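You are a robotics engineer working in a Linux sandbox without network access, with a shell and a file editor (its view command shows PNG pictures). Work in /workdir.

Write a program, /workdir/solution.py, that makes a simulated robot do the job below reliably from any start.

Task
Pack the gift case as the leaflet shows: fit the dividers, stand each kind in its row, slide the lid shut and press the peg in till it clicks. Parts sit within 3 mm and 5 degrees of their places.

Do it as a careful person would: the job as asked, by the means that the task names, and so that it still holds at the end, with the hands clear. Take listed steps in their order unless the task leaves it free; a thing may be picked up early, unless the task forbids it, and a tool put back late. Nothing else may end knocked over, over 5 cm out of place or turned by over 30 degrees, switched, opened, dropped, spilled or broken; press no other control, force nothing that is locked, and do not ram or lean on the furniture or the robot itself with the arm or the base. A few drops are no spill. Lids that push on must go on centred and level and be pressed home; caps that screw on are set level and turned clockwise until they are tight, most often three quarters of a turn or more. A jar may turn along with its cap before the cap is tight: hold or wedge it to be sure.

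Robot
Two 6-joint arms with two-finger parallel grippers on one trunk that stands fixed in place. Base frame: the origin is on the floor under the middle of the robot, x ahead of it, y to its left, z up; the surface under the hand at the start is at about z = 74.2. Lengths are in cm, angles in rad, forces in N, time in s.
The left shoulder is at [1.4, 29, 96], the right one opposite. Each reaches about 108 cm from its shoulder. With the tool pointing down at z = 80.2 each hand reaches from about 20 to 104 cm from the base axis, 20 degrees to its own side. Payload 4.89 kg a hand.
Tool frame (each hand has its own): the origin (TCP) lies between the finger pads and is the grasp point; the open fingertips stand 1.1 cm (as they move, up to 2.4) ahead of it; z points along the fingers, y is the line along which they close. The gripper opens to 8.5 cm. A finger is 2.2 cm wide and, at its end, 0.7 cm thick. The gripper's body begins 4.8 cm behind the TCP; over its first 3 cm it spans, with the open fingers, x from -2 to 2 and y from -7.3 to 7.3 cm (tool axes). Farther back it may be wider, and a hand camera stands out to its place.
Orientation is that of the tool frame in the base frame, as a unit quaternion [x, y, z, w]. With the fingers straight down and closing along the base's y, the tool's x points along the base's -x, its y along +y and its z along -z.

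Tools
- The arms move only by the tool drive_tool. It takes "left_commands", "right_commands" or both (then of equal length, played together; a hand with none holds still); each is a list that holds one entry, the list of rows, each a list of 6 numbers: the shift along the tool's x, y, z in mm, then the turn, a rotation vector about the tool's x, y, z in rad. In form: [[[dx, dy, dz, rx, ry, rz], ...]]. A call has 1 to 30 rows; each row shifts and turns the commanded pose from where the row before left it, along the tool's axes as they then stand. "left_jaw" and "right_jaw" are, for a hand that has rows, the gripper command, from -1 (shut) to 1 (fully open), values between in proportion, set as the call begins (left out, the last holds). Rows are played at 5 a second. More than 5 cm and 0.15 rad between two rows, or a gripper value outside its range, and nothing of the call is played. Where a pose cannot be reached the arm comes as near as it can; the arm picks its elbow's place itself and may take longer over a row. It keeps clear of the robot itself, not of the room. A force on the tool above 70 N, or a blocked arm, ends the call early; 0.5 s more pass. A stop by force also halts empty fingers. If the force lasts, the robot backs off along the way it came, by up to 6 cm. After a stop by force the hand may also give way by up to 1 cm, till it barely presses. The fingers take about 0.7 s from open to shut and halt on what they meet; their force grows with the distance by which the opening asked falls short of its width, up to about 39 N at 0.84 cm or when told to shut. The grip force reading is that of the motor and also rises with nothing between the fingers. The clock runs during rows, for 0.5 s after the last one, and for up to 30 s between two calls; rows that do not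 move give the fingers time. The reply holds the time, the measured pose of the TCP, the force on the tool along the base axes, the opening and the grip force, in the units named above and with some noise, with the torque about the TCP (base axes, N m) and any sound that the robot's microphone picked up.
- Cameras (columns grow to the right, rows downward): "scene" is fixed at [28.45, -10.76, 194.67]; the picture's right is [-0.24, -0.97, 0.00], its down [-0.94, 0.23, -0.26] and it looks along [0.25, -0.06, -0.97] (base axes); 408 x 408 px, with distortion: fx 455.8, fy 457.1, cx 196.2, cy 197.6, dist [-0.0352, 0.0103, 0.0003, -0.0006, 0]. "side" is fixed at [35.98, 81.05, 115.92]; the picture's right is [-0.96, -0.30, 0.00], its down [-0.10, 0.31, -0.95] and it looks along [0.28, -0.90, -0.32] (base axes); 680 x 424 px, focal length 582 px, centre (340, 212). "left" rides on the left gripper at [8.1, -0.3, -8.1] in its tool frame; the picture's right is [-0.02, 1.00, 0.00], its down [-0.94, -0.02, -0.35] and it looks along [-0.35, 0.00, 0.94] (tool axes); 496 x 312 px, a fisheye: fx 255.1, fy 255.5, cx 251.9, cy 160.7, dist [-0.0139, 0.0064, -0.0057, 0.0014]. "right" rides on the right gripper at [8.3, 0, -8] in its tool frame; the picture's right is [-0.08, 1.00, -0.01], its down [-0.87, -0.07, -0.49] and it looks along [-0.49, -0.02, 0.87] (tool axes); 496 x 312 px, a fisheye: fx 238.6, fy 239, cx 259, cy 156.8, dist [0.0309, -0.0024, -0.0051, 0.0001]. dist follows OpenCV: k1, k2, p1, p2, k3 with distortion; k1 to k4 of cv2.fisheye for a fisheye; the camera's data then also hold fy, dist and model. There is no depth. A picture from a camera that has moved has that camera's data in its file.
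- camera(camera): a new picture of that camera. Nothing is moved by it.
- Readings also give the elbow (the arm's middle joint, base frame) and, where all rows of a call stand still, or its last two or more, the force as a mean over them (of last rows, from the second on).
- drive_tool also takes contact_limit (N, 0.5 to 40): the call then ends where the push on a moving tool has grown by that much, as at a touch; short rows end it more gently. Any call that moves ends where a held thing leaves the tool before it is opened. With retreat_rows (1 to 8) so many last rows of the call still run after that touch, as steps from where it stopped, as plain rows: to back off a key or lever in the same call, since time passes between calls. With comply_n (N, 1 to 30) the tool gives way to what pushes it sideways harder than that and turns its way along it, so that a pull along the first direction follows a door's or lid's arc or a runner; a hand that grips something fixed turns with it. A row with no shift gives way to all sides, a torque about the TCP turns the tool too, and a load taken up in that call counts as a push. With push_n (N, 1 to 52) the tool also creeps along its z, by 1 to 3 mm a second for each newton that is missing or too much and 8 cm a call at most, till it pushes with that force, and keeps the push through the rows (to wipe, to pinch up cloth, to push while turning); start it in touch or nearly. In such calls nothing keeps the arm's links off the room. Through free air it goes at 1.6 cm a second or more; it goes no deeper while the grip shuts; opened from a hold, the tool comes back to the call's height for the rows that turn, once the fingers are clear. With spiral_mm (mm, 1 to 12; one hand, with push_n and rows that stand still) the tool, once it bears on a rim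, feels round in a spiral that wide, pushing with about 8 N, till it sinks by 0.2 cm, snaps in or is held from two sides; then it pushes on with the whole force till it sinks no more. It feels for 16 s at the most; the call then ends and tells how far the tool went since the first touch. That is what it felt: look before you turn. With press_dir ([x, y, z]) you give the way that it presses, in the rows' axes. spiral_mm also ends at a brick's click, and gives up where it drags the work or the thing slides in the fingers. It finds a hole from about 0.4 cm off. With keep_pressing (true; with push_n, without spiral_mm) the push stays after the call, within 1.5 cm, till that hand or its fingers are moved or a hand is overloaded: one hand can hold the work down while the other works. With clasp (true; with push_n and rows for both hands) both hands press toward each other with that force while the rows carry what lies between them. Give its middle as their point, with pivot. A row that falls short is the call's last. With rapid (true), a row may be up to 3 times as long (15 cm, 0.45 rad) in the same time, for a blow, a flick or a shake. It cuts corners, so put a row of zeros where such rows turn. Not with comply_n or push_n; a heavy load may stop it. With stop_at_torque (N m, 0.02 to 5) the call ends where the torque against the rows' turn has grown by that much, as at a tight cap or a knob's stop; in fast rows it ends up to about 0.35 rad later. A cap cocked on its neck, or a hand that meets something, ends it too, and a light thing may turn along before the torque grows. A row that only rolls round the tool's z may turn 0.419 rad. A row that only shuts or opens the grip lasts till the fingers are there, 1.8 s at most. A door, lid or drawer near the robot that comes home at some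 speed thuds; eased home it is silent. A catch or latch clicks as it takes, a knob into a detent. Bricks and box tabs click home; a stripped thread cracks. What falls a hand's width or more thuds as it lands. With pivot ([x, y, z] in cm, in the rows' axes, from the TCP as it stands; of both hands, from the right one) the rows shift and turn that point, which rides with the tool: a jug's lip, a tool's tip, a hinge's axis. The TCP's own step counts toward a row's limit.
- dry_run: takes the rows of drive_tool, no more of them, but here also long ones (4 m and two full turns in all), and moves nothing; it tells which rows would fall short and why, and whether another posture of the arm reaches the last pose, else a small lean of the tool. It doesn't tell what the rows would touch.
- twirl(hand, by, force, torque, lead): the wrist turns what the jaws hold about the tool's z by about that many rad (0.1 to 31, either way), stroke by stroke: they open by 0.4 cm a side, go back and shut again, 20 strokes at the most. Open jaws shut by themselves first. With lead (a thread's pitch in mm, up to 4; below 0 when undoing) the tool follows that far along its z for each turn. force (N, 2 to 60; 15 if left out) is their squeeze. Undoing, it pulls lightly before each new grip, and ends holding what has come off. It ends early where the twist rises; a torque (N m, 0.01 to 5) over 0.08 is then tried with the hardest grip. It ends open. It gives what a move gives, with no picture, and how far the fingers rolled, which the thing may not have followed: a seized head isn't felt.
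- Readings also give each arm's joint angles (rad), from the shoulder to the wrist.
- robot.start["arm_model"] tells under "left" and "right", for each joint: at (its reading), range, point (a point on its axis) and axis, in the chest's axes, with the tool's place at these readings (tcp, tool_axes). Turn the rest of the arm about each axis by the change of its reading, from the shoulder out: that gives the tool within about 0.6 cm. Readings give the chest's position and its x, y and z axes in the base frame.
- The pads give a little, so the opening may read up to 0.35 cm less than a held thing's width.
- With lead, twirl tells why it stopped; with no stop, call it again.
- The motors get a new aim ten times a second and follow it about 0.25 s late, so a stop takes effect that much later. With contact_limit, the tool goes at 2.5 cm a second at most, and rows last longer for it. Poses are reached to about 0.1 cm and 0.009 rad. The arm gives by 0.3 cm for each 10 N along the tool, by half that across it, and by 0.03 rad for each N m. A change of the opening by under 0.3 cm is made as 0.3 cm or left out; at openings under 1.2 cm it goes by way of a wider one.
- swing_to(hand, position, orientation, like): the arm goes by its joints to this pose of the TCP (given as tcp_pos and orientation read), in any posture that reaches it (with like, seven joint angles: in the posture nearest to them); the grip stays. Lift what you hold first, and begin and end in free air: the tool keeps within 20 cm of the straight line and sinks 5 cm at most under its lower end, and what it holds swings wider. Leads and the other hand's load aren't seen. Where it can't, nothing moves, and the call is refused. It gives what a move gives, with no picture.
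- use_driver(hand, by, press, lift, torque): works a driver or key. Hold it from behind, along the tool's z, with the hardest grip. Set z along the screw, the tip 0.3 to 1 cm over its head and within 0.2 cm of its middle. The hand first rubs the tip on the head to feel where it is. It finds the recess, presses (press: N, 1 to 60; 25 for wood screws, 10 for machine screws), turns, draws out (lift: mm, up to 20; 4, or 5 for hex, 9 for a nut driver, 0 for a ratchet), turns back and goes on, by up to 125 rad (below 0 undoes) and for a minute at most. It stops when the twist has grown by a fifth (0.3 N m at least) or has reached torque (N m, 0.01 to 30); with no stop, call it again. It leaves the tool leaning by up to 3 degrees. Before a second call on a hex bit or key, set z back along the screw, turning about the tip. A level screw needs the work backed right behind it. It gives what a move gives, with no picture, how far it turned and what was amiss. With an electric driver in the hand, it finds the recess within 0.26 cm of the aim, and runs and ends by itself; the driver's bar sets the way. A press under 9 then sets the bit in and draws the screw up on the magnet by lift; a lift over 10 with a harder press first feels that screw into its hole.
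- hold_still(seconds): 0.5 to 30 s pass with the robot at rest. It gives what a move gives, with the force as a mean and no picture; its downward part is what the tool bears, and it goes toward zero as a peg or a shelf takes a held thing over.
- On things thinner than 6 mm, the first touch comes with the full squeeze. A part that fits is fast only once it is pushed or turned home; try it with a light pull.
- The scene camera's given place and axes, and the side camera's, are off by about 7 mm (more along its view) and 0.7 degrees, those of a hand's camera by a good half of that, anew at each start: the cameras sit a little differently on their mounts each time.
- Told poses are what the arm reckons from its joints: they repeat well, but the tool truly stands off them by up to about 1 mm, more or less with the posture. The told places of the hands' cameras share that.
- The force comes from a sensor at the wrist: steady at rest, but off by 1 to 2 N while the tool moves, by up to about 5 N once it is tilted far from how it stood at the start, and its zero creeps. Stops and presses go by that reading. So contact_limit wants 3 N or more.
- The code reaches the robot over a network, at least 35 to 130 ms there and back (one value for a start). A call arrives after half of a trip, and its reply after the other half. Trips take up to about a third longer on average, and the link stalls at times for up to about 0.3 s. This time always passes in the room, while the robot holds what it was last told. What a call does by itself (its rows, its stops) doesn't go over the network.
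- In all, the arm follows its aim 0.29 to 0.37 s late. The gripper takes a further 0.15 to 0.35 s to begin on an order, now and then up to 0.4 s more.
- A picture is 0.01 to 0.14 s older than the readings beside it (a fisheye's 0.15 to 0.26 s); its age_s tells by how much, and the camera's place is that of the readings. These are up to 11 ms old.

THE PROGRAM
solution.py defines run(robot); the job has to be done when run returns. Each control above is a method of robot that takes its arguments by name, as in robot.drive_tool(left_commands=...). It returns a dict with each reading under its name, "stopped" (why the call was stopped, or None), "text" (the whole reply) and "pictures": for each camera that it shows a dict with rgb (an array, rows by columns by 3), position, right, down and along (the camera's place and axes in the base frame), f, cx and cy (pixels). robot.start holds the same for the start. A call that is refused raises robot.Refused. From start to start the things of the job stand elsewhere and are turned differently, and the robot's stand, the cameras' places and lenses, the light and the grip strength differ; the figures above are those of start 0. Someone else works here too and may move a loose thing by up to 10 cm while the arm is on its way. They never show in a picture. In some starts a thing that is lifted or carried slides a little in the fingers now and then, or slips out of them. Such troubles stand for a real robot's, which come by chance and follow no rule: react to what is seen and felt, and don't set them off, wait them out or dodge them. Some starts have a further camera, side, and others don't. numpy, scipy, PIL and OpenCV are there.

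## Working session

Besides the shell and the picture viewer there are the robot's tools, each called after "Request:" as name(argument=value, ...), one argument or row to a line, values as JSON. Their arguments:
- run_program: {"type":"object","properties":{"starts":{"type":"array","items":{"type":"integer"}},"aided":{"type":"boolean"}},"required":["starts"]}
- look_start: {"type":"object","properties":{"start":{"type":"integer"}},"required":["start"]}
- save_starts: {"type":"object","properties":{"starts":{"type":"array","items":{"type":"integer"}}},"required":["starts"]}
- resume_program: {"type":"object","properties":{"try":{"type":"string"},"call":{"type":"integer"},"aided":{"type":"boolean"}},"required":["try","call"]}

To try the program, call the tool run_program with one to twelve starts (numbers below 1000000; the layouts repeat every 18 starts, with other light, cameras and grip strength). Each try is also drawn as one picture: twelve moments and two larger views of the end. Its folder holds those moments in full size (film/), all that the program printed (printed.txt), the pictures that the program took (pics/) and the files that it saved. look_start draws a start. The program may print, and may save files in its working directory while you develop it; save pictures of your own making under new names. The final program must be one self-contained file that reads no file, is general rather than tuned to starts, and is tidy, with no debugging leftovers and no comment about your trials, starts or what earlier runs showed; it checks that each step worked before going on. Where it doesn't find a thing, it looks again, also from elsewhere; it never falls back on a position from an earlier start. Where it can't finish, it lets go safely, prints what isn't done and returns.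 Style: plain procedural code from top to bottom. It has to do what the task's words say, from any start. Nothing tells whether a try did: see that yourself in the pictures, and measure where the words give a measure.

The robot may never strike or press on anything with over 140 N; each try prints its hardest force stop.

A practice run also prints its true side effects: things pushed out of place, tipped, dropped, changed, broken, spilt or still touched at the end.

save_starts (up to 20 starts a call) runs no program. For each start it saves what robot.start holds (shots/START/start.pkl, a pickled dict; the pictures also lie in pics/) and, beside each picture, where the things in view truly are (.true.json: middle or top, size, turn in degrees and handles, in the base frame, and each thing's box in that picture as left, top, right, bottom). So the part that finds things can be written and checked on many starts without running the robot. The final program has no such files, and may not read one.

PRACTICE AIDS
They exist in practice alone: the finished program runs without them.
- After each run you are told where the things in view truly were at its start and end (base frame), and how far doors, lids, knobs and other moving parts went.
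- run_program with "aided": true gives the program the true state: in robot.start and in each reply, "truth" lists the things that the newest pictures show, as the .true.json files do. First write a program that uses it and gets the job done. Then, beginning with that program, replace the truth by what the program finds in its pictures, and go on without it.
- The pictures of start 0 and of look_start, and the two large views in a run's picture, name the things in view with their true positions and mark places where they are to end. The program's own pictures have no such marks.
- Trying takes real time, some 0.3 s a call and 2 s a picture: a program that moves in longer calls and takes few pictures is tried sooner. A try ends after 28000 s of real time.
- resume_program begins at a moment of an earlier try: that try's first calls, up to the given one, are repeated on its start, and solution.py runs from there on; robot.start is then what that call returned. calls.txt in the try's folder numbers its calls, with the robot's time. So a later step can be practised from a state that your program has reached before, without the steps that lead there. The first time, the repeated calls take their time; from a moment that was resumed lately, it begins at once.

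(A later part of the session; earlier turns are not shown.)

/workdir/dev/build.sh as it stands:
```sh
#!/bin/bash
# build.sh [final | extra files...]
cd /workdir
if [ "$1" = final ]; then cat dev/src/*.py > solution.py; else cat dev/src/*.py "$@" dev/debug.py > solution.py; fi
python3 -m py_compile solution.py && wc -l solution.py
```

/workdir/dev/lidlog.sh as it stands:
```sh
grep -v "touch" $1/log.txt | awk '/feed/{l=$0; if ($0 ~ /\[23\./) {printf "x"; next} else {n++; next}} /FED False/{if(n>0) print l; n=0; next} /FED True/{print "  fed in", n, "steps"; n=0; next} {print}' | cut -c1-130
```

```bash
cd /workdir && bash dev/lidlog.sh runs/038_start389
```

```text
 843.6 FETCH lid [ 99.69 -22.46]
 855.9   locate lid right pic 0 True 4.15 err [-0.05  0.01 -0.06] yaw -0.2 tilt 0.0/0
 862.7   locate lid right pic 1 True 4.13 err [-0.08  0.03 -0.06] yaw -0.1 tilt 0.0/0
 869.0  gripped lid right cost 3.13 w 7.86 7.95 slack 0.66 hold [-0.   -0.08  2.65] [ 0.    0.3  -0.96]
 876.7   brought pic 2 err [-0.07 -0.06 -0.05] yaw 0.3 tilt 0.4/0
 876.7 TRY [0. 0.]
 878.0   load pic 3 err [-0.01 -0.05  0.  ] yaw 0.3 tilt 0.4/0
  fed in 8 steps
 918.0   END AT [-0.09  0.03 -0.07]
 924.8 TRY [ 0.03 -0.1 ]
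 926.0   load pic 4 err [-0.05 -0.01  0.01] yaw 0.4 tilt 0.3/0
  fed in 8 steps
 964.5   END AT [-0.08 -0.09  0.06]
 971.2 TRY [0.07 0.04]
 972.4   load pic 5 err [0.   0.01 0.07] yaw -0.4 tilt 0.5/0
  fed in 8 steps
1011.5   END AT [-0.04  0.02  0.02]
1018.0 TRY [-0.04  0.05]
1019.2   load pic 6 err [-0.01 -0.   -0.01] yaw 0.3 tilt 0.5/0
1024.1      feed [22.66 -0.02  0.15] [ 0.3 -0.1 -0. ] F [ 1.4 -0.8 -0.5] T [ 0.11 -0.05  0.18]
1030.8      feed [22.61  0.05  0.15] [-0.3 -0.2  0.2] F [1.1 0.1 0.8] T [-0.02  0.05  0.01]
1037.6      feed [22.62  0.06 -0.05] [ 0.2  0.  -0.1] F [ 0.8 -0.7  0. ] T [0.1  0.07 0.02]
  fed in 9 steps
1081.8   END AT [-0.07 -0.03  0.12]
1088.5 TRY [0.03 0.02]
1089.7   load pic 7 err [-0.02  0.01  0.03] yaw 0.5 tilt 0.5/0
  fed in 8 steps
1128.2   END AT [-0.03  0.05  0.03]
1134.8 TRY [0.   0.04]
1136.0   load pic 8 err [ 0.   -0.01  0.01] yaw 0.1 tilt 1.3/0
1141.0      feed [22.62 -0.02  0.1 ] [ 0.1 -0.  -0. ] F [ 0.2  0.  -0.1] T [-0.    0.03  0.01]
1147.9      feed [22.52 -0.01  0.15] [ 0.2 -0.3  0.2] F [1.3 0.2 0.2] T [-0.07  0.19  0.05]
1154.8      feed [22.54  0.05 -0.03] [-0.   0.1  0.1] F [ 1.5  0.  -0.2] T [-0.05  0.06  0.05]
1161.7      feed [22.55  0.04  0.25] [-0.1 -0.2  0.2] F [0.3 0.5 0.3] T [-0.12 -0.03 -0.01]
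1168.4      feed [22.56 -0.02 -0.14] [-0.3  0.1 -0. ] F [ 0.4  0.4 -0.1] T [-0.09  0.05 -0.01]
  fed in 8 steps
1209.3   END AT [-0.14  0.1   0.06]
1216.0 TRY [-0.06 -0.01]
1217.2   load pic 9 err [-0.01  0.01 -0.04] yaw 0.3 tilt 0.4/0
1222.4      feed [22.55  0.13  0.08] [ 0.1 -0.4  0.1] F [1.4 0.  0.4] T [-0.02  0.18  0.05]
  fed in 8 steps
1263.0   END AT [-0.16  0.07  0.08]
1269.7 TRY [-0.04  0.05]
1270.9   load pic 10 err [-0.05 -0.02 -0.03] yaw 0.2 tilt 0.3/0
1276.1      feed [22.54  0.07 -0.02] [-0.1 -0.2 -0.1] F [ 1.4 -0.5  0.1] T [0.02 0.04 0.  ]
  fed in 8 steps
1316.5   END AT [-0.14  0.07 -0.02]
1323.3 END cpu 2.77 MB 158
```

```bash
cd /workdir; cat dev/xp.py dev/cap.py; dev/build.sh dev/xp.py dev/cap.py; cp -r dev/src dev/src_bak10
```

```text
_P={}; _STOP=None
_CAP=30

# ---- practice only: keeps a try short
_examine0, _C = examine, dict(n=0)
def examine(*a):
    _C['n'] += 1
    if _C['n'] > globals().get('_CAP', 24) or now.reply['time'] > 4200: raise DeadEnd('cap')
    return _examine0(*a)
2224 solution.py
```

Request:
run_program(
  starts=[401,405,406,407,408,409,410,411,413,416],
  aided=true,
)

```text
start 401: the program ran to its end; ended at 1309 s after 698 calls; force stops 0; side effects: none; picture: runs/039_start401/film.png
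truly, at the start (base frame, cm): pine gift case middle [78.3, -13.9, 80.2], turned 175.0 degrees; long divider middle [82.2, 17.5, 77.9], turned 89.0 degrees; short divider middle [88.7, 17.4, 77.9], turned 89.0 degrees; long divider middle [85.5, 17.5, 77.9], turned 89.0 degrees; short divider middle [91.9, 17.4, 77.9], turned 89.0 degrees; small oil bottle middle [73.7, 3.6, 78.9], turned -134.0 degrees; small oil bottle middle [74.3, 17.6, 78.9], turned 49.0 degrees; small oil bottle middle [57.8, -49.1, 78.9], turned -11.0 degrees; small honey jar middle [61.1, -33.9, 78.7], turned -149.0 degrees; small honey jar middle [54.3, -31.1, 78.7], turned 173.0 degrees; small honey jar middle [75.6, 28.9, 78.7], turned 45.0 degrees; round paprika tin middle [102.6, 5.6, 78.7], turned -180.0 degrees; round paprika tin middle [60.9, -2.1, 78.7], turned -37.0 degrees; round paprika tin middle [58.6, -22.5, 78.7], turned -97.0 degrees; sliding lid middle [88.8, -41.4, 76.3], turned 2.0 degrees; red locking peg middle [68.3, -40.0, 75.8], turned -105.0 degrees
truly, at the end (base frame, cm): pine gift case middle [78.3, -13.9, 80.2], turned 175.0 degrees; long divider middle [78.9, -10.8, 78.1], turned 175.0 degrees; short divider middle [82.1, -14.2, 78.1], turned 85.0 degrees; long divider middle [78.4, -17.0, 78.1], turned 175.0 degrees; short divider middle [75.3, -13.5, 78.1], turned 85.0 degrees; small oil bottle middle [84.8, -20.5, 79.7], turned -169.0 degrees; small oil bottle middle [71.2, -19.4, 79.7], turned -11.0 degrees; small oil bottle middle [77.9, -20.0, 79.7], turned 63.0 degrees; small honey jar middle [72.0, -13.3, 79.5], turned -149.0 degrees; small honey jar middle [85.3, -14.5, 79.5], turned 138.0 degrees; small honey jar middle [78.8, -14.0, 79.5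], turned 25.0 degrees; round paprika tin middle [79.1, -7.8, 79.5], turned -94.0 degrees; round paprika tin middle [72.4, -7.1, 79.5], turned -92.0 degrees; round paprika tin middle [85.9, -8.2, 79.5], turned -81.0 degrees; sliding lid middle [77.7, -13.9, 85.4], turned 175.0 degrees; red locking peg middle [67.8, -13.0, 84.5], turned -175.0 degrees

start 405: the program ran to its end; ended at 1450 s after 733 calls; force stops 0; side effects: none; picture: runs/039_start405/film.png
truly, at the start (base frame, cm): pine gift case middle [89.4, 7.5, 80.1], turned 15.0 degrees; long divider middle [88.8, 38.1, 77.6], turned 75.0 degrees; short divider middle [95.3, 36.4, 77.6], turned 75.0 degrees; long divider middle [92.1, 37.2, 77.6], turned 75.0 degrees; short divider middle [98.5, 35.5, 77.6], turned 75.0 degrees; small oil bottle middle [71.2, -33.5, 78.7], turned 22.0 degrees; small oil bottle middle [81.2, -13.0, 78.7], turned -121.0 degrees; small oil bottle middle [73.7, -18.0, 78.7], turned -101.0 degrees; small honey jar middle [73.7, -9.5, 78.5], turned -52.0 degrees; small honey jar middle [76.6, 39.4, 78.5], turned -1.0 degrees; small honey jar middle [67.2, 27.1, 78.5], turned -173.0 degrees; round paprika tin middle [63.1, 38.8, 78.5], turned -115.0 degrees; round paprika tin middle [68.7, 2.0, 78.5], turned -121.0 degrees; round paprika tin middle [73.6, 54.0, 78.5], turned 153.0 degrees; sliding lid middle [104.8, -26.1, 76.0], turned -30.0 degrees; red locking peg middle [85.2, -25.0, 75.5], turned -66.0 degrees
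truly, at the end (base frame, cm): pine gift case middle [77.0, 7.8, 80.1], turned 94.0 degrees; long divider middle [80.3, 7.8, 77.8], turned 94.0 degrees; short divider middle [77.3, 4.0, 77.8], turned 4.0 degrees; long divider middle [73.9, 7.3, 77.8], turned 94.0 degrees; short divider middle [76.8, 11.1, 77.8], turned -176.0 degrees; small oil bottle middle [71.1, 0.1, 79.5], turned 62.0 degrees; small oil bottle middle [70.6, 7.1, 79.5], turned -121.0 degrees; small oil bottle middle [70.2, 14.0, 79.5], turned -147.0 degrees; small honey jar middle [77.1, 7.5, 79.3], turned -53.0 degrees; small honey jar middle [76.5, 14.5, 79.3], turned -2.0 degrees; small honey jar middle [77.6, 0.5, 79.3], turned 111.0 degrees; round paprika tin middle [83.9, 1.1, 79.3], turned -101.0 degrees; round paprika tin middle [83.4, 7.9, 79.3], turned -99.0 degrees; round paprika tin middle [82.8, 14.9, 79.3], turned -157.0 degrees; sliding lid middle [77.0, 8.4, 85.4], turned 94.0 degrees; red locking peg middle [76.2, 18.7, 84.4], turned 86.0 degrees

start 406: the program ran to its end; ended at 1134 s after 640 calls; force stops 0; side effects: none; picture: runs/039_start406/film.png
truly, at the start (base frame, cm): pine gift case middle [67.3, -41.1, 78.7], turned -126.0 degrees; long divider middle [80.4, -14.1, 76.4], turned 39.0 degrees; short divider middle [84.5, -19.1, 76.4], turned 39.0 degrees; long divider middle [82.4, -16.6, 76.4], turned 39.0 degrees; short divider middle [86.5, -21.7, 76.4], turned 39.0 degrees; small oil bottle middle [29.6, -64.0, 77.5], turned 29.0 degrees; small oil bottle middle [92.7, -40.9, 77.5], turned 38.0 degrees; small oil bottle middle [46.3, -40.3, 77.5], turned -128.0 degrees; small honey jar middle [47.8, -53.9, 77.2], turned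 -154.0 degrees; small honey jar middle [101.0, -33.5, 77.2], turned 135.0 degrees; small honey jar middle [72.2, -7.4, 77.2], turned 56.0 degrees; round paprika tin middle [52.0, -31.4, 77.2], turned 105.0 degrees; round paprika tin middle [104.6, -18.6, 77.2], turned 27.0 degrees; round paprika tin middle [83.4, 7.8, 77.2], turned -135.0 degrees; sliding lid middle [62.9, -74.6, 74.8], turned 145.0 degrees; red locking peg middle [44.2, -46.7, 74.3], turned -4.0 degrees
truly, at the end (base frame, cm): pine gift case middle [67.3, -41.1, 78.7], turned -126.0 degrees; long divider middle [64.9, -38.9, 76.6], turned 54.0 degrees; short divider middle [69.4, -38.0, 76.6], turned -36.0 degrees; long divider middle [69.9, -42.6, 76.6], turned 54.0 degrees; short divider middle [65.4, -43.5, 76.6], turned -36.0 degrees; small oil bottle middle [68.5, -50.0, 78.2], turned -53.0 degrees; small oil bottle middle [72.4, -44.6, 78.2], turned 72.0 degrees; small oil bottle middle [76.5, -39.0, 78.2], turned -125.0 degrees; small honey jar middle [71.5, -35.3, 78.0], turned -70.0 degrees; small honey jar middle [67.5, -40.9, 78.0], turned 132.0 degrees; small honey jar middle [63.5, -46.3, 78.0], turned 55.0 degrees; round paprika tin middle [66.3, -31.6, 78.0], turned 23.0 degrees; round paprika tin middle [62.4, -37.2, 78.0], turned 131.0 degrees; round paprika tin middle [58.5, -42.6, 78.0], turned -26.0 degrees; sliding lid middle [66.9, -41.5, 83.9], turned -126.0 degrees; red locking peg middle [61.0, -49.6, 83.0], turned -99.0 degrees

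start 407: the program ran to its end; ended at 1018 s after 549 calls; force stops 0; side effects: none; picture: runs/039_start407/film.png
truly, at the start (base frame, cm): pine gift case middle [69.0, 1.1, 79.8], turned -80.0 degrees; long divider middle [72.4, 34.0, 77.4], turned 88.0 degrees; short divider middle [79.2, 33.7, 77.4], turned 88.0 degrees; long divider middle [75.8, 33.8, 77.4], turned -92.0 degrees; short divider middle [82.5, 33.6, 77.4], turned 88.0 degrees; small oil bottle middle [51.3, 14.4, 78.4], turned 35.0 degrees; small oil bottle middle [51.2, 40.4, 78.4], turned -84.0 degrees; small oil bottle middle [59.8, -31.8, 78.4], turned -160.0 degrees; small honey jar middle [84.1, 14.6, 78.2], turned -18.0 degrees; small honey jar middle [71.9, -42.8, 78.2], turned 39.0 degrees; small honey jar middle [55.0, 26.8, 78.2], turned 60.0 degrees; round paprika tin middle [64.3, 19.3, 78.2], turned 37.0 degrees; round paprika tin middle [54.7, -15.6, 78.2], turned 123.0 degrees; round paprika tin middle [57.9, -23.8, 78.2], turned -135.0 degrees; sliding lid middle [99.8, -22.4, 75.7], turned -73.0 degrees; red locking peg middle [68.1, -18.3, 75.2], turned -33.0 degrees
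truly, at the end (base frame, cm): pine gift case middle [69.0, 1.1, 79.8], turned -80.0 degrees; long divider middle [65.9, 0.8, 77.6], turned 100.0 degrees; short divider middle [68.5, 4.8, 77.6], turned 10.0 degrees; long divider middle [72.2, 1.9, 77.6], turned -80.0 degrees; short divider middle [69.7, -2.1, 77.6], turned 10.0 degrees; small oil bottle middle [75.4, 2.6, 79.2], turned 35.0 degrees; small oil bottle middle [74.0, 9.4, 79.2], turned -84.0 degrees; small oil bottle middle [76.5, -4.4, 79.2], turned 175.0 degrees; small honey jar middle [69.1, 1.3, 79.0], turned -18.0 degrees; small honey jar middle [70.4, -5.6, 79.0], turned -15.0 degrees; small honey jar middle [67.8, 8.2, 79.0], turned -10.0 degrees; round paprika tin middle [62.6, 0.2, 79.0], turned 92.0 degrees; round paprika tin middle [63.9, -6.8, 79.0], turned -171.0 degrees; round paprika tin middle [61.4, 7.2, 79.0], turned -165.0 degrees; sliding lid middle [69.2, 0.5, 85.2], turned -80.0 degrees; red locking peg middle [71.0, -9.8, 84.2], turned -71.0 degrees

start 408: the program ran to its end; ended at 1043 s after 564 calls; force stops 0; side effects: none; picture: runs/039_start408/film.png
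truly, at the start (base frame, cm): pine gift case middle [80.5, 8.2, 80.1], turned 111.0 degrees; long divider middle [65.1, 42.1, 77.6], turned 94.0 degrees; short divider middle [72.0, 42.6, 77.6], turned 94.0 degrees; long divider middle [68.5, 42.4, 77.6], turned 94.0 degrees; short divider middle [75.4, 42.9, 77.6], turned 94.0 degrees; small oil bottle middle [50.1, 33.7, 78.7], turned 54.0 degrees; small oil bottle middle [61.3, 22.1, 78.7], turned 15.0 degrees; small oil bottle middle [57.0, 38.8, 78.7], turned 32.0 degrees; small honey jar middle [62.7, 4.9, 78.5], turned -63.0 degrees; small honey jar middle [47.2, 47.9, 78.5], turned -39.0 degrees; small honey jar middle [53.8, 12.7, 78.5], turned 13.0 degrees; round paprika tin middle [69.6, -8.4, 78.5], turned 4.0 degrees; round paprika tin middle [58.1, -0.3, 78.5], turned 165.0 degrees; round paprika tin middle [68.2, -34.7, 78.5], turned 104.0 degrees; sliding lid middle [95.8, -22.3, 75.9], turned -94.0 degrees; red locking peg middle [76.5, -11.1, 75.4], turned -147.0 degrees
truly, at the end (base frame, cm): pine gift case middle [80.5, 8.2, 80.1], turned 111.0 degrees; long divider middle [83.7, 9.2, 77.8], turned 111.0 degrees; short divider middle [81.9, 4.6, 77.8], turned 21.0 degrees; long divider middle [77.6, 6.7, 77.8], turned 111.0 degrees; short divider middle [79.4, 11.3, 77.8], turned 21.0 degrees; small oil bottle middle [77.1, -1.2, 79.5], turned 55.0 degrees; small oil bottle middle [74.4, 5.6, 79.5], turned 31.0 degrees; small oil bottle middle [71.9, 12.1, 79.5], turned 8.0 degrees; small honey jar middle [80.6, 7.8, 79.3], turned -67.0 degrees; small honey jar middle [83.3, 1.3, 79.3], turned -102.0 degrees; small honey jar middle [78.0, 14.6, 79.3], turned 14.0 degrees; round paprika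 tin middle [84.1, 17.1, 79.3], turned 70.0 degrees; round paprika tin middle [89.4, 3.7, 79.3], turned 151.0 degrees; round paprika tin middle [86.8, 10.4, 79.3], turned 125.0 degrees; sliding lid middle [80.2, 8.8, 85.6], turned 111.0 degrees; red locking peg middle [76.4, 18.7, 84.6], turned 120.0 degrees

start 409: the program ran to its end; ended at 1485 s after 764 calls; force stops 0; side effects: yd case stand is still touched; picture: runs/039_start409/film.png
truly, at the start (base frame, cm): pine gift case middle [79.8, -11.6, 79.6], turned -114.0 degrees; long divider middle [86.8, 14.8, 76.9], turned 67.0 degrees; short divider middle [93.5, 11.9, 76.9], turned 67.0 degrees; long divider middle [90.1, 13.4, 76.9], turned 67.0 degrees; short divider middle [96.9, 10.5, 76.9], turned 67.0 degrees; small oil bottle middle [60.2, -44.2, 78.1], turned 75.0 degrees; small oil bottle middle [59.7, -18.6, 78.1], turned 82.0 degrees; small oil bottle middle [100.0, -14.9, 78.1], turned -57.0 degrees; small honey jar middle [59.2, -35.8, 77.8], turned -75.0 degrees; small honey jar middle [98.7, -30.0, 77.8], turned -110.0 degrees; small honey jar middle [67.2, -26.5, 77.8], turned 96.0 degrees; round paprika tin middle [76.1, 11.5, 77.8], turned -14.0 degrees; round paprika tin middle [76.8, 20.6, 77.8], turned -124.0 degrees; round paprika tin middle [79.1, 34.8, 77.8], turned -158.0 degrees; sliding lid middle [90.0, -50.6, 75.1], turned -131.0 degrees; red locking peg middle [59.5, -56.8, 74.6], turned 140.0 degrees
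truly, at the end (base frame, cm): pine gift case middle [74.8, -9.2, 79.6], turned -114.0 degrees; long divider middle [71.8, -7.5, 77.1], turned 66.0 degrees; short divider middle [76.5, -5.4, 77.1], turned -24.0 degrees; long divider middle [78.2, -10.4, 77.1], turned 66.0 degrees; short divider middle [73.5, -12.4, 77.1], turned -24.0 degrees; small oil bottle middle [84.5, -4.8, 79.0], turned 91.0 degrees; small oil bottle middle [78.4, -18.7, 79.0], turned 77.0 degrees; small oil bottle middle [81.5, -11.8, 79.0], turned -66.0 degrees; small honey jar middle [78.1, -2.0, 78.7], turned -14.0 degrees; small honey jar middle [75.1, -8.9, 78.7], turned -109.0 degrees; small honey jar middle [71.9, -15.9, 78.7], turned 96.0 degrees; round paprika tin middle [68.5, -6.0, 78.7], turned -73.0 degrees; round paprika tin middle [65.6, -13.1, 78.7], turned -48.0 degrees; round paprika tin middle [71.7, 0.9, 78.7], turned 143.0 degrees; sliding lid middle [74.6, -9.9, 85.4], turned -114.0 degrees; red locking peg middle [70.0, -20.1, 84.3], turned -108.0 degrees
While tidying up: the fingers ran into something at the rack.
While tidying up: the fingers ran into something at the rack.
While tidying up: the fingers ran into something at the rack.

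start 410: the program ran to its end; ended at 1118 s after 595 calls; force stops 0; side effects: none; picture: runs/039_start410/film.png
truly, at the start (base frame, cm): pine gift case middle [64.7, 5.8, 79.0], turned -108.0 degrees; long divider middle [72.2, 32.6, 76.5], turned 63.0 degrees; short divider middle [78.3, 29.5, 76.5], turned 63.0 degrees; long divider middle [75.2, 31.1, 76.5], turned 63.0 degrees; short divider middle [81.3, 28.0, 76.5], turned 63.0 degrees; small oil bottle middle [47.5, 3.3, 77.6], turned 173.0 degrees; small oil bottle middle [47.7, -32.0, 77.6], turned 130.0 degrees; small oil bottle middle [57.8, -15.4, 77.6], turned 35.0 degrees; small honey jar middle [60.3, 32.0, 77.4], turned -120.0 degrees; small honey jar middle [53.7, -25.5, 77.4], turned -21.0 degrees; small honey jar middle [50.7, 25.0, 77.4], turned -42.0 degrees; round paprika tin middle [61.1, 25.4, 77.4], turned 78.0 degrees; round paprika tin middle [82.1, 5.2, 77.4], turned -145.0 degrees; round paprika tin middle [49.9, 34.1, 77.4], turned -96.0 degrees; sliding lid middle [82.4, -27.2, 74.8], turned 98.0 degrees; red locking peg middle [67.9, -31.6, 74.3], turned -20.0 degrees
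truly, at the end (base frame, cm): pine gift case middle [64.8, 5.8, 79.0], turned -108.0 degrees; long divider middle [61.8, 7.1, 76.7], turned 72.0 degrees; short divider middle [66.1, 9.4, 76.7], turned -18.0 degrees; long divider middle [68.0, 5.0, 76.7], turned 72.0 degrees; short divider middle [63.8, 2.6, 76.7], turned -19.0 degrees; small oil bottle middle [73.2, 10.8, 78.4], turned -165.0 degrees; small oil bottle middle [68.8, -2.8, 78.4], turned 112.0 degrees; small oil bottle middle [71.1, 3.9, 78.4], turned 37.0 degrees; small honey jar middle [65.0, 6.0, 78.2], turned -118.0 degrees; small honey jar middle [62.5, -0.8, 78.2], turned 26.0 degrees; small honey jar middle [67.1, 12.8, 78.2], turned 23.0 degrees; round paprika tin middle [56.3, 1.3, 78.2], turned 180.0 degrees; round paprika tin middle [58.7, 8.2, 78.2], turned -169.0 degrees; round paprika tin middle [61.0, 14.9, 78.2], turned -125.0 degrees; sliding lid middle [64.5, 5.2, 84.5], turned -108.0 degrees; red locking peg middle [61.2, -4.8, 83.5], turned -117.0 degrees

start 411: the program ran to its end; ended at 1340 s after 657 calls; force stops 0; side effects: none; picture: runs/039_start411/film.png
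truly, at the start (base frame, cm): pine gift case middle [83.3, -14.7, 79.6], turned -3.0 degrees; long divider middle [87.5, 10.0, 77.1], turned 71.0 degrees; short divider middle [94.1, 7.7, 77.1], turned 71.0 degrees; long divider middle [90.8, 8.9, 77.1], turned 71.0 degrees; short divider middle [97.4, 6.5, 77.1], turned 71.0 degrees; small oil bottle middle [91.3, 27.9, 78.2], turned -97.0 degrees; small oil bottle middle [62.6, -12.4, 78.2], turned -130.0 degrees; small oil bottle middle [68.6, -33.1, 78.2], turned 150.0 degrees; small honey jar middle [66.3, 15.4, 77.9], turned -85.0 degrees; small honey jar middle [58.0, -23.2, 77.9], turned -39.0 degrees; small honey jar middle [75.5, 3.8, 77.9], turned 62.0 degrees; round paprika tin middle [63.1, -41.7, 77.9], turned 22.0 degrees; round paprika tin middle [64.1, 0.2, 77.9], turned -117.0 degrees; round paprika tin middle [59.3, -54.2, 77.9], turned 141.0 degrees; sliding lid middle [84.7, -50.8, 75.3], turned -169.0 degrees; red locking peg middle [59.4, -34.1, 74.8], turned 151.0 degrees
truly, at the end (base frame, cm): pine gift case middle [75.6, -12.2, 79.6], turned -60.0 degrees; long divider middle [72.5, -13.6, 77.3], turned -60.0 degrees; short divider middle [73.6, -8.7, 77.3], turned 30.0 degrees; long divider middle [78.3, -10.3, 77.3], turned -60.0 degrees; short divider middle [77.2, -15.1, 77.3], turned 30.0 degrees; small oil bottle middle [81.3, -8.6, 79.0], turned -92.0 degrees; small oil bottle middle [84.8, -14.9, 79.0], turned -179.0 degrees; small oil bottle middle [77.6, -2.3, 79.0], turned 170.0 degrees; small honey jar middle [75.4, -12.0, 78.8], turned -84.0 degrees; small honey jar middle [71.7, -5.7, 78.8], turned -85.0 degrees; small honey jar middle [79.2, -18.4, 78.8], turned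 62.0 degrees; round paprika tin middle [73.3, -21.6, 78.8], turned 108.0 degrees; round paprika tin middle [69.6, -15.5, 78.8], turned 159.0 degrees; round paprika tin middle [65.9, -9.0, 78.8], turned 166.0 degrees; sliding lid middle [76.0, -12.8, 85.2], turned -60.0 degrees; red locking peg middle [81.3, -22.1, 84.2], turned -68.0 degrees

start 413: the program ran to its end; ended at 943 s after 523 calls; force stops 0; side effects: none; picture: runs/039_start413/film.png
truly, at the start (base frame, cm): pine gift case middle [61.0, 14.5, 79.9], turned -71.0 degrees; long divider middle [59.5, 39.6, 77.5], turned 108.0 degrees; short divider middle [65.5, 42.3, 77.5], turned 108.0 degrees; long divider middle [62.7, 40.7, 77.5], turned 108.0 degrees; short divider middle [69.0, 42.7, 77.5], turned 108.0 degrees; small oil bottle middle [50.6, 31.4, 78.5], turned -163.0 degrees; small oil bottle middle [63.7, -6.4, 78.5], turned 174.0 degrees; small oil bottle middle [37.9, 51.6, 78.5], turned -43.0 degrees; small honey jar middle [48.8, -0.2, 78.3], turned -8.0 degrees; small honey jar middle [62.8, -28.2, 78.3], turned 8.0 degrees; small honey jar middle [46.3, 9.7, 78.3], turned 32.0 degrees; round paprika tin middle [59.4, 60.2, 78.3], turned 6.0 degrees; round paprika tin middle [76.4, 43.1, 78.3], turned -156.0 degrees; round paprika tin middle [45.7, 40.1, 78.3], turned 78.0 degrees; sliding lid middle [95.3, -2.5, 75.8], turned -9.0 degrees; red locking peg middle [57.1, -12.9, 75.3], turned -101.0 degrees
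truly, at the end (base frame, cm): pine gift case middle [61.0, 14.5, 79.9], turned -71.0 degrees; long divider middle [57.9, 13.8, 77.7], turned 109.0 degrees; short divider middle [59.8, 18.1, 77.7], turned -161.0 degrees; long divider middle [63.9, 15.8, 77.7], turned 109.0 degrees; short divider middle [62.1, 11.5, 77.7], turned -161.0 degrees; small oil bottle middle [64.7, 23.3, 79.3], turned -124.0 degrees; small oil bottle middle [66.9, 16.9, 79.3], turned -160.0 degrees; small oil bottle middle [69.1, 10.3, 79.3], turned -124.0 degrees; small honey jar middle [63.2, 8.2, 79.1], turned -50.0 degrees; small honey jar middle [61.0, 14.8, 79.1], turned 11.0 degrees; small honey jar middle [58.7, 21.3, 79.1], turned -34.0 degrees; round paprika tin middle [57.1, 6.3, 79.1], turned 90.0 degrees; round paprika tin middle [54.9, 12.8, 79.1], turned 162.0 degrees; round paprika tin middle [52.8, 19.3, 79.1], turned 56.0 degrees; sliding lid middle [61.2, 14.0, 85.2], turned -71.0 degrees; red locking peg middle [64.5, 4.3, 84.2], turned -64.0 degrees

start 416: the program ran to its end; ended at 1117 s after 576 calls; force stops 0; side effects: none; picture: runs/039_start416/film.png
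truly, at the start (base frame, cm): pine gift case middle [74.2, -7.0, 78.8], turned -90.0 degrees; long divider middle [76.2, 23.9, 76.3], turned 63.0 degrees; short divider middle [82.4, 20.8, 76.3], turned 63.0 degrees; long divider middle [79.3, 22.4, 76.3], turned 63.0 degrees; short divider middle [85.4, 19.2, 76.3], turned 63.0 degrees; small oil bottle middle [68.7, 23.7, 77.5], turned 39.0 degrees; small oil bottle middle [58.2, 27.2, 77.5], turned 169.0 degrees; small oil bottle middle [51.5, -20.1, 77.5], turned -19.0 degrees; small honey jar middle [54.9, -49.7, 77.2], turned -15.0 degrees; small honey jar middle [81.4, 38.9, 77.2], turned -136.0 degrees; small honey jar middle [51.5, -10.2, 77.2], turned 46.0 degrees; round paprika tin middle [64.4, 10.5, 77.2], turned -127.0 degrees; round paprika tin middle [57.9, 4.1, 77.2], turned -92.0 degrees; round paprika tin middle [47.0, -34.0, 77.2], turned -112.0 degrees; sliding lid middle [79.6, -39.8, 74.6], turned 51.0 degrees; red locking peg middle [61.5, -30.7, 74.1], turned 152.0 degrees
truly, at the end (base frame, cm): pine gift case middle [74.2, -7.0, 78.8], turned -90.0 degrees; long divider middle [77.6, -6.6, 76.5], turned 90.0 degrees; short divider middle [74.3, -3.1, 76.5], turned 1.0 degrees; long divider middle [71.0, -6.7, 76.5], turned 90.0 degrees; short divider middle [74.3, -10.3, 76.5], turned 0.0 degrees; small oil bottle middle [80.7, -6.6, 78.3], turned 24.0 degrees; small oil bottle middle [80.7, -13.9, 78.3], turned 104.0 degrees; small oil bottle middle [80.7, 0.5, 78.3], turned 11.0 degrees; small honey jar middle [74.3, -13.9, 78.0], turned 46.0 degrees; small honey jar middle [74.3, -6.7, 78.0], turned -136.0 degrees; small honey jar middle [74.2, 0.5, 78.0], turned -18.0 degrees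; round paprika tin middle [67.6, -6.6, 78.0], turned -77.0 degrees; round paprika tin middle [67.7, -13.9, 78.0], turned -21.0 degrees; round paprika tin middle [67.7, 0.5, 78.0], turned -152.0 degrees; sliding lid middle [74.3, -7.6, 84.3], turned -90.0 degrees; red locking peg middle [74.3, -18.2, 83.3], turned -99.0 degrees
```

```bash
cd /workdir && cat dev/src/70_job.py
```

```text
# ---------------------------------------------------------------- the job

def get_bearings():
    for attempts_left in (2, 1, 0):
        try:
            find_case()
            survey()
            calibrate()
            return survey()
        except Trouble:
            if not attempts_left:
                raise


def arrange_case():
    """Where a seat is out of reach or the lid's way is blocked, the case is moved as little as will do."""
    if now.good_stand is not None and abs(now.good_stand - now.case.pose).max() < 0.4:
        return
    if not workable(now.case.pose):
        look_into_case()
        stand = next((pose for strict in (True, False) for pose in drag_places(now.case)
                      if workable(shift(1.5) @ pose, strict) and best_plan(now.case, pose)), None)
        if stand is not None:
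            drag(now.case, stand)
            look_into_case()
            survey()
            return
    now.good_stand = now.case.pose


def bring_rack(rack, kind, goal):
    """Drags the rack to where one hand can take its dividers to a goal. Returns whether there is such a place."""
    place = next((pose for pose in drag_places(rack) if best_plan(rack, pose) and all(
        best_plan(divider, goal, shift(1.5) @ pose @ inverse(rack.pose) @ divider.pose) for divider in loose(kind))), None)
    if place is not None:
        now.rack_home = rack.pose if now.rack_home is None else now.rack_home
        drag(rack, place)
        find_dividers()
    return place is not None


def take_up(kind, goal):
    """Picks up the loose thing of a kind that is easiest to take to a goal; if none can be taken there, one is brought nearer."""
    if kind in DIVIDER_END and not any(thing.astray for thing in loose(kind)):
        find_dividers()
    for _ in range(6):
        if kind in missing():
            survey()
        if not loose(kind):
            hunt(kind, middle_of(next(iter(all_of("rack") * (kind in DIVIDER_END)), now.case)))
        choice = [thing for thing in loose(kind) if thing.astray] or loose(kind)
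        costs = {thing: plan.cost for thing in choice if (plan := best_plan(thing, goal))}
        # A closer look may show that a grip won't do after all; the next round goes by what it showed.
        with suppress(NoGrip):
            if costs:
                return fetch(min(costs, key=costs.get), goal)
            thing = max(choice, key=lambda thing: len(hands_at(thing, thing.pose)))
            if tilt_of(thing.pose) > 0.5 and not hands_at(thing, thing.pose):
                if not make_room(thing):
                    slide_clear(thing)
                    lose(thing)
                    recover()
            elif kind not in DIVIDER_END:
                relay(thing, goal)
            elif thing.astray or not bring_rack(*all_of("rack"), kind, goal):
                thing.astray = True
                fetch(thing, None)
                return get_good_hold(goal)
    raise Trouble("no hand can take a %s to its place" % kind)


def get_good_hold(goal):
    """Makes sure that the load is held so that it can go to a goal: if not, a divider is handed over, all else put down."""
    for _ in range(6):
        inspect_load()
        if can_place(goal):
            return
        if now.held.thing.kind not in DIVIDER_END:
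            return put_aside()
        hand_over(goal)
    raise Trouble("the hands get no good hold of the %s" % now.held.thing.kind)


def open_seats():
    """The kinds and seats that are still to be packed, in the leaflet's order."""
    return [(kind, seat) for kind in ORDER for seat in seats(kind)
            if not any(thing.packed and not thing.astray and miss_of(thing, seat) < 2 for thing in all_of(kind))]


def check_packing(newest):
    """Measures the thing that has just been packed and the goods around it; what sits off its seat is marked astray."""
    view = look_into_case()
    newest.leeway *= 1.25
    for thing in all_of(*ROWS) if newest.kind in ROWS else [newest]:
        if thing.packed and locate(view, thing, 0.25 if thing.kind in DIVIDER_END else 1.2):
            thing.astray = sits_off(thing, 0.08 * (thing is not newest))
        elif thing is newest:
            lose(thing)
            raise Trouble("the %s is not in its place" % thing.kind)


def lock(peg):
    """Presses the peg home."""
    top = points_of(now.case.pose, [HOLE_X, 0, PEG_HOME + TURNED["peg"][-1][-1]])[0]
    hand = nearest_hand(top)
    park(OTHER[hand])
    height = press_on(hand, top, 55)
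    if height < -0.6 or not now.clicks and height > 0.2:
        lose(peg)
        raise Trouble("the peg has not clicked")


def rise():
    """Takes the hands straight up, so that even a load that has swung in the fingers clears everything."""
    for hand in HANDS:
        move(hand, within_reach(hand, at_height(now.aim[hand], max(now.aim[hand][2, 3], now.table + 27))), step=1.5)


def recover():
    """Takes stock anew after a mishap."""
    rise()
    still_held()
    view = look_into_case()
    for lid in all_of("lid"):
        if lid.packed and locate(view, lid):
            lid.astray = sits_off(lid)
    if now.lost and now.lost.kind in DIVIDER_END:
        find_dividers()
        if len(all_of(*DIVIDER_END)) == 4:
            now.lost = None
    if now.lost:
        hunt(now.lost.kind, middle_of(now.lost))
    else:
        survey()


def pack(kind, seat, regrip):
    """Gets one thing onto its seat and checks that it is there."""
    if now.held and regrip and kind not in DIVIDER_END:
        inspect_load()
        put_aside()
    elif now.held and now.held.thing.kind != kind:
        put_aside()
    elif now.held:
        get_good_hold(now.case.pose @ seat)
    if not now.held:
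        arrange_case()
        take_up(kind, now.case.pose @ seat)
    thing, now.clicks = now.held.thing, 0
    {"lid": slide_lid, "peg": insert_peg}.get(kind, put_in)(seat)
    check_packing(thing)


def pack_all():
    """Fills one seat after the other and locks the case; after a mishap it takes stock and tries again."""
    mishaps, shaken = Counter(), False
    while True:
        stage = len(open_seats())
        try:
            if shaken:
                recover()
            shaken = False
            if not open_seats():
                return lock(*all_of("peg"))
            pack(*open_seats()[0], regrip=mishaps[stage] % 2 == 0)
        except Trouble:
            mishaps[stage], shaken = mishaps[stage] + 1, True
            if mishaps[stage] > 12:
                raise


def tidy_up():
    """Lets go of what is still held, puts the rack back if it was moved, and takes the hands clear."""
    for _ in range(3):
        try:
            rise()
            if still_held():
                put_aside()
            for rack in all_of("rack"):
                if now.rack_home is not None and length((rack.pose - now.rack_home)[:2, 3]) > 3.5:
                    drag(rack, now.rack_home)
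            return park(*HANDS)
        except (Trouble, now.robot.Refused) as trouble:
            print("While tidying up: %s." % trouble)


def run(robot):
    begin(robot)
    try:
        get_bearings()
        pack_all()
    except (Trouble, DeadEnd, robot.Refused) as trouble:
        print("Stopped: %s. Not done: %s." % (trouble, ", ".join([kind for kind, _ in open_seats()] + ["locking"])))
    tidy_up()
```

View /workdir/runs/039_start409/film.png

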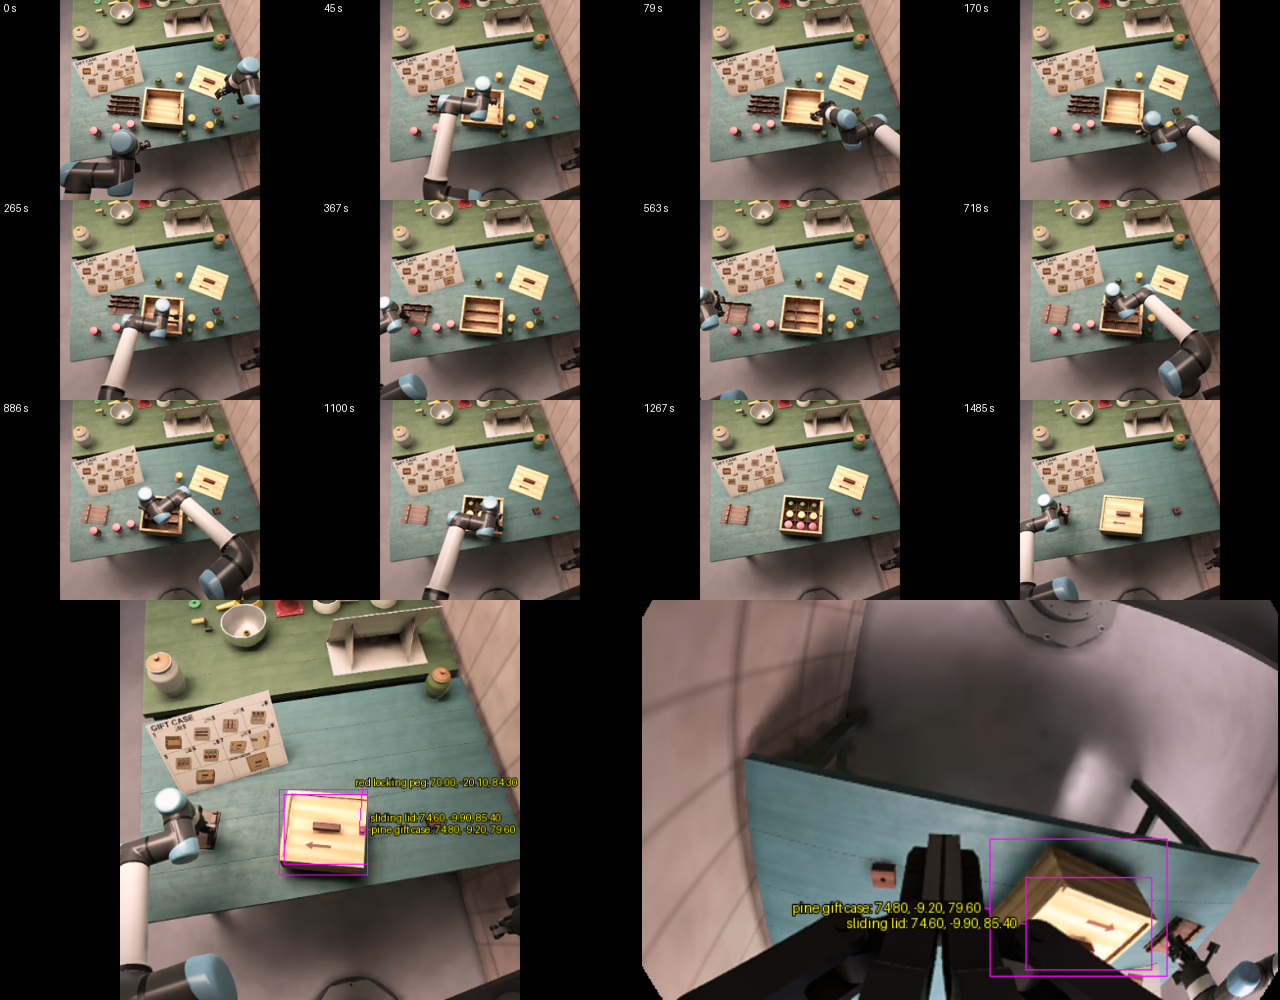

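```bash
cd /workdir && grep -n -i "rack\|survey" runs/039_start409/log.txt | cut -c1-230 | tail -22; echo; awk '$1>300 && $1<520' runs/039_start401/log.txt | cut -c1-330; grep survey runs/039_start401/log.txt | head -3 | cut -c1-400
```

```text
1:  11.9 survey pic 1 case(81,-13|2.3) lid(91,-52|4.0) leaf(107,12|2.6) rack(93,10|2.3) long(98,8|10.7) long(94,9|10.7) long(91,11|10.7) long(88,12|10.7) jar(61,-37|3.3) jar(68,-28|3.3) jar(100,-32|3.2) bloc(69,-48|3.1) tin(77,9|3
3: 128.6 survey pic 17 case(80,-11|0.9) lid(90,-51|4.0) leaf(106,16|2.9) rack(92,13|2.3) long(97,11|10.7) long(94,12|10.7) long(90,14|10.7) long(87,15|10.7) jar(59,-36|3.3) jar(67,-27|3.3) jar(99,-30|3.2) bloc(68,-46|3.1) tin(79,3
16: 221.5 survey pic 22 case(75,-9|1.0) rack(92,13|2.3) long(97,11|10.7) long(94,12|10.7) long(90,14|10.7) long(87,15|10.7) lid(90,-51|4.0) leaf(106,16|2.9) jar(59,-36|3.3) jar(67,-27|3.3) jar(99,-30|3.2) bloc(68,-46|3.1) tin(77,2
44: 339.5 DRAG rack [ 0. 20.] 0.00
45: 354.7  gripped rack left cost 0.87 w 1.70 1.72 slack 2.40 hold [6.47 3.66 3.56] [ 0.  0. -1.]
67: 470.9 survey pic 44 case(75,-9|1.0) rack(94,33|2.3) shor(100,31|2.7) lid(90,-51|4.0) leaf(106,12|2.9) jar(59,-36|3.3) jar(67,-27|3.3) jar(99,-30|3.2) bloc(68,-46|3.1) tin(77,21|3.0) tin(76,11|3.0) tin(79,35|3.0) bott(60,-22|2.
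69: 491.7 survey pic 46 case(75,-9|1.0) lid(90,-51|4.0) leaf(106,12|2.9) rack(94,33|0.9) long(99,31|10.7) long(96,32|10.7) long(92,34|10.7) long(89,35|10.7) jar(59,-36|3.3) jar(67,-27|3.3) jar(99,-30|3.2) bloc(68,-46|3.1) tin(77,2
74: 614.2 survey pic 59 case(75,-9|1.0) rack(94,33|2.3) shor(98,30|1.5) lid(90,-51|4.0) leaf(106,12|2.9) jar(59,-36|3.3) jar(67,-27|3.3) jar(99,-30|3.2) bloc(68,-46|3.1) tin(77,21|3.0) tin(76,11|3.0) tin(79,35|3.0) bott(60,-22|2.7
104: 753.4 survey pic 71 case(75,-9|1.0) rack(94,33|2.3) lid(90,-51|4.0) leaf(106,12|2.9) jar(59,-36|3.3) jar(67,-27|3.3) jar(99,-30|3.2) bloc(68,-46|3.1) tin(77,21|3.0) tin(76,11|3.0) tin(79,35|3.0) bott(57,-29|2.6) bott(97,-14|2
191:1267.2 survey pic 114 case(75,-9|1.0) rack(94,33|2.3) lid(90,-51|2.5) leaf(106,12|2.8) bloc(68,-46|3.1) peg(59,-59|3.0) clut(119,-73|8.0) missing []
224:1439.9 DRAG rack [ -2.66 -20.74] 0.14
226:1456.8 !! TROUBLE the fingers ran into something at the rack (pic 123)
227:1460.7 DRAG rack [ -2.66 -20.74] 0.14
229:1470.8 !! TROUBLE the fingers ran into something at the rack (pic 123)
230:1474.7 DRAG rack [ -2.66 -20.74] 0.14
232:1484.9 !! TROUBLE the fingers ran into something at the rack (pic 123)

 300.9   locate short divider left pic 35 True 2.14 err [ 0.02 -0.06  0.04] yaw 0.3 tilt 0.0/0
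 307.0   locate short divider left pic 36 True 1.97 err [ 0.04 -0.06  0.04] yaw 0.3 tilt 0.0/0
 312.1  gripped short divider left cost 1.52 w 0.28 0.29 slack 2.40 hold [ 0.94 -0.    4.94] [ 0.  0. -1.]
 319.7   brought pic 37 err [0.04 0.01 0.06] yaw 0.2 tilt 0.4/0
 327.3    touch [-0.1  0.4  1.3] [ 75.3  -12.64  80.68]
 330.2   lower 0.01 [-0.1   0.4   1.3   0.01 -0.02  0.01]
 338.9   case left pic 38 0.95 err [0.   0.07 0.06] yaw 0.2 tilt 0.0/0
 338.9   locate short divider left pic 38 True 1.60 err [-0.02 -0.07  0.03] yaw 0.2 tilt 0.0/0
 338.9 PLACED short divider 0.05
 338.9 FETCH bottle [73.75  3.53]
 354.2   locate bottle right pic 39 True 2.50 err [ 0.1  -0.11  0.09] tilt 0.0/0
 359.6   locate bottle right pic 40 True 2.40 err [ 0.07 -0.01  0.09] tilt 0.0/0
 364.9  gripped bottle right cost 1.41 w 2.58 2.59 slack 2.40 hold [-0.5   0.18  9.01] [ 0.13 -0.05 -0.99]
 372.3   brought pic 41 err [0.04 0.03 0.  ] tilt 0.1/0
 379.9    touch [-0.7 -0.4  0.6] [ 84.5  -20.02  84.77]
 382.9   lower 0.03 [-0.7  -0.4   0.6   0.06 -0.11  0.04]
 390.9   case right pic 42 0.92 err [0.01 0.02 0.06] yaw 0.2 tilt 0.0/0
 390.9 PLACED bottle 0.19
 390.9 FETCH bottle [74.49 17.8 ]
 402.7   locate jar left pic 43 True 2.91 err [-0.05 -0.1   0.04] tilt 0.0/0
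 402.7   locate bottle left pic 43 True 2.28 err [ 0.04 -0.04  0.09] tilt 0.0/0
 408.3   locate jar left pic 44 True 3.05 err [-0.06 -0.05  0.04] tilt 0.0/0
 408.3   locate bottle left pic 44 True 2.23 err [0.07 0.01 0.09] tilt 0.0/0
 414.3  gripped bottle left cost 1.90 w 2.58 2.59 slack 2.40 hold [-0.18  0.    9.06] [ 0.14  0.   -0.99]
 421.9   brought pic 45 err [ 0.05 -0.05  0.07] tilt 0.3/1
 429.6    touch [-0.3  0.6  0.8] [ 71.12 -19.24  84.84]
 432.6   lower 0.02 [-0.3   0.6   0.8  -0.08 -0.06  0.03]
 440.4   case left pic 46 0.92 err [0.   0.02 0.06] yaw 0.2 tilt 0.0/0
 440.4 PLACED bottle 0.17
 440.4 !! TROUBLE the bottle can't be brought within reach (pic 46)
 445.4   case left pic 47 0.92 err [0.01 0.01 0.06] yaw 0.2 tilt 0.0/0
 445.4 HUNT bottle [134.14  17.53  78.99]
 489.3   EXAMINE bottle [ 78.6  -13.91  78.99] pics 50 54 score 0.65 at [5.89 5.89 9.27] err [1.03 0.11 4.56] tilt 40.3/0
  10.8 survey pic 1 case(79,-16|2.5) lid(89,-44|3.9) leaf(110,-6|3.2) rack(87,17|2.3) long(92,17|10.7) long(89,17|10.7) long(86,17|10.7) long(82,17|10.7) tin(61,-4|3.4) tin(58,-25|3.3) tin(103,4|3.2) jar(54,-33|3.2) jar(75,28|3.2) jar(61,-36|3.1) bott(74,16|2.9) bloc(64,-46|2.9) bott(74,2|2.9) bott(57,-52|2.5) peg(66,-42|3.0) clut(107,-77|15.5) clut(125,14|12.2) missing []
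 135.5 survey pic 18 case(79,-14|0.9) lid(89,-41|4.0) leaf(110,-2|3.3) rack(87,18|2.3) long(92,18|10.7) long(89,18|10.7) long(86,18|10.7) long(82,18|10.7) tin(61,-2|3.4) tin(59,-23|3.3) tin(103,5|3.2) jar(54,-31|3.2) jar(76,29|3.2) jar(61,-34|3.2) bott(74,17|2.9) bloc(64,-43|2.9) bott(74,4|2.9) peg(67,-39|3.0) bott(134,18|2.0) clut(58,-51|5.2) clut(106,-73|14.7) clut(116,-27|12.3) missing []
 614.4 survey pic 68 case(79,-14|0.9) rack(87,17|2.3) bott(58,-49|1.7) lid(89,-41|4.0) leaf(110,-2|3.2) tin(61,-2|3.4) tin(59,-23|3.3) tin(103,5|3.2) jar(54,-31|3.2) jar(76,29|3.2) jar(61,-34|3.2) bloc(64,-43|2.9) peg(67,-39|3.0) clut(106,-73|14.8) clut(116,-27|12.3) missing []
```

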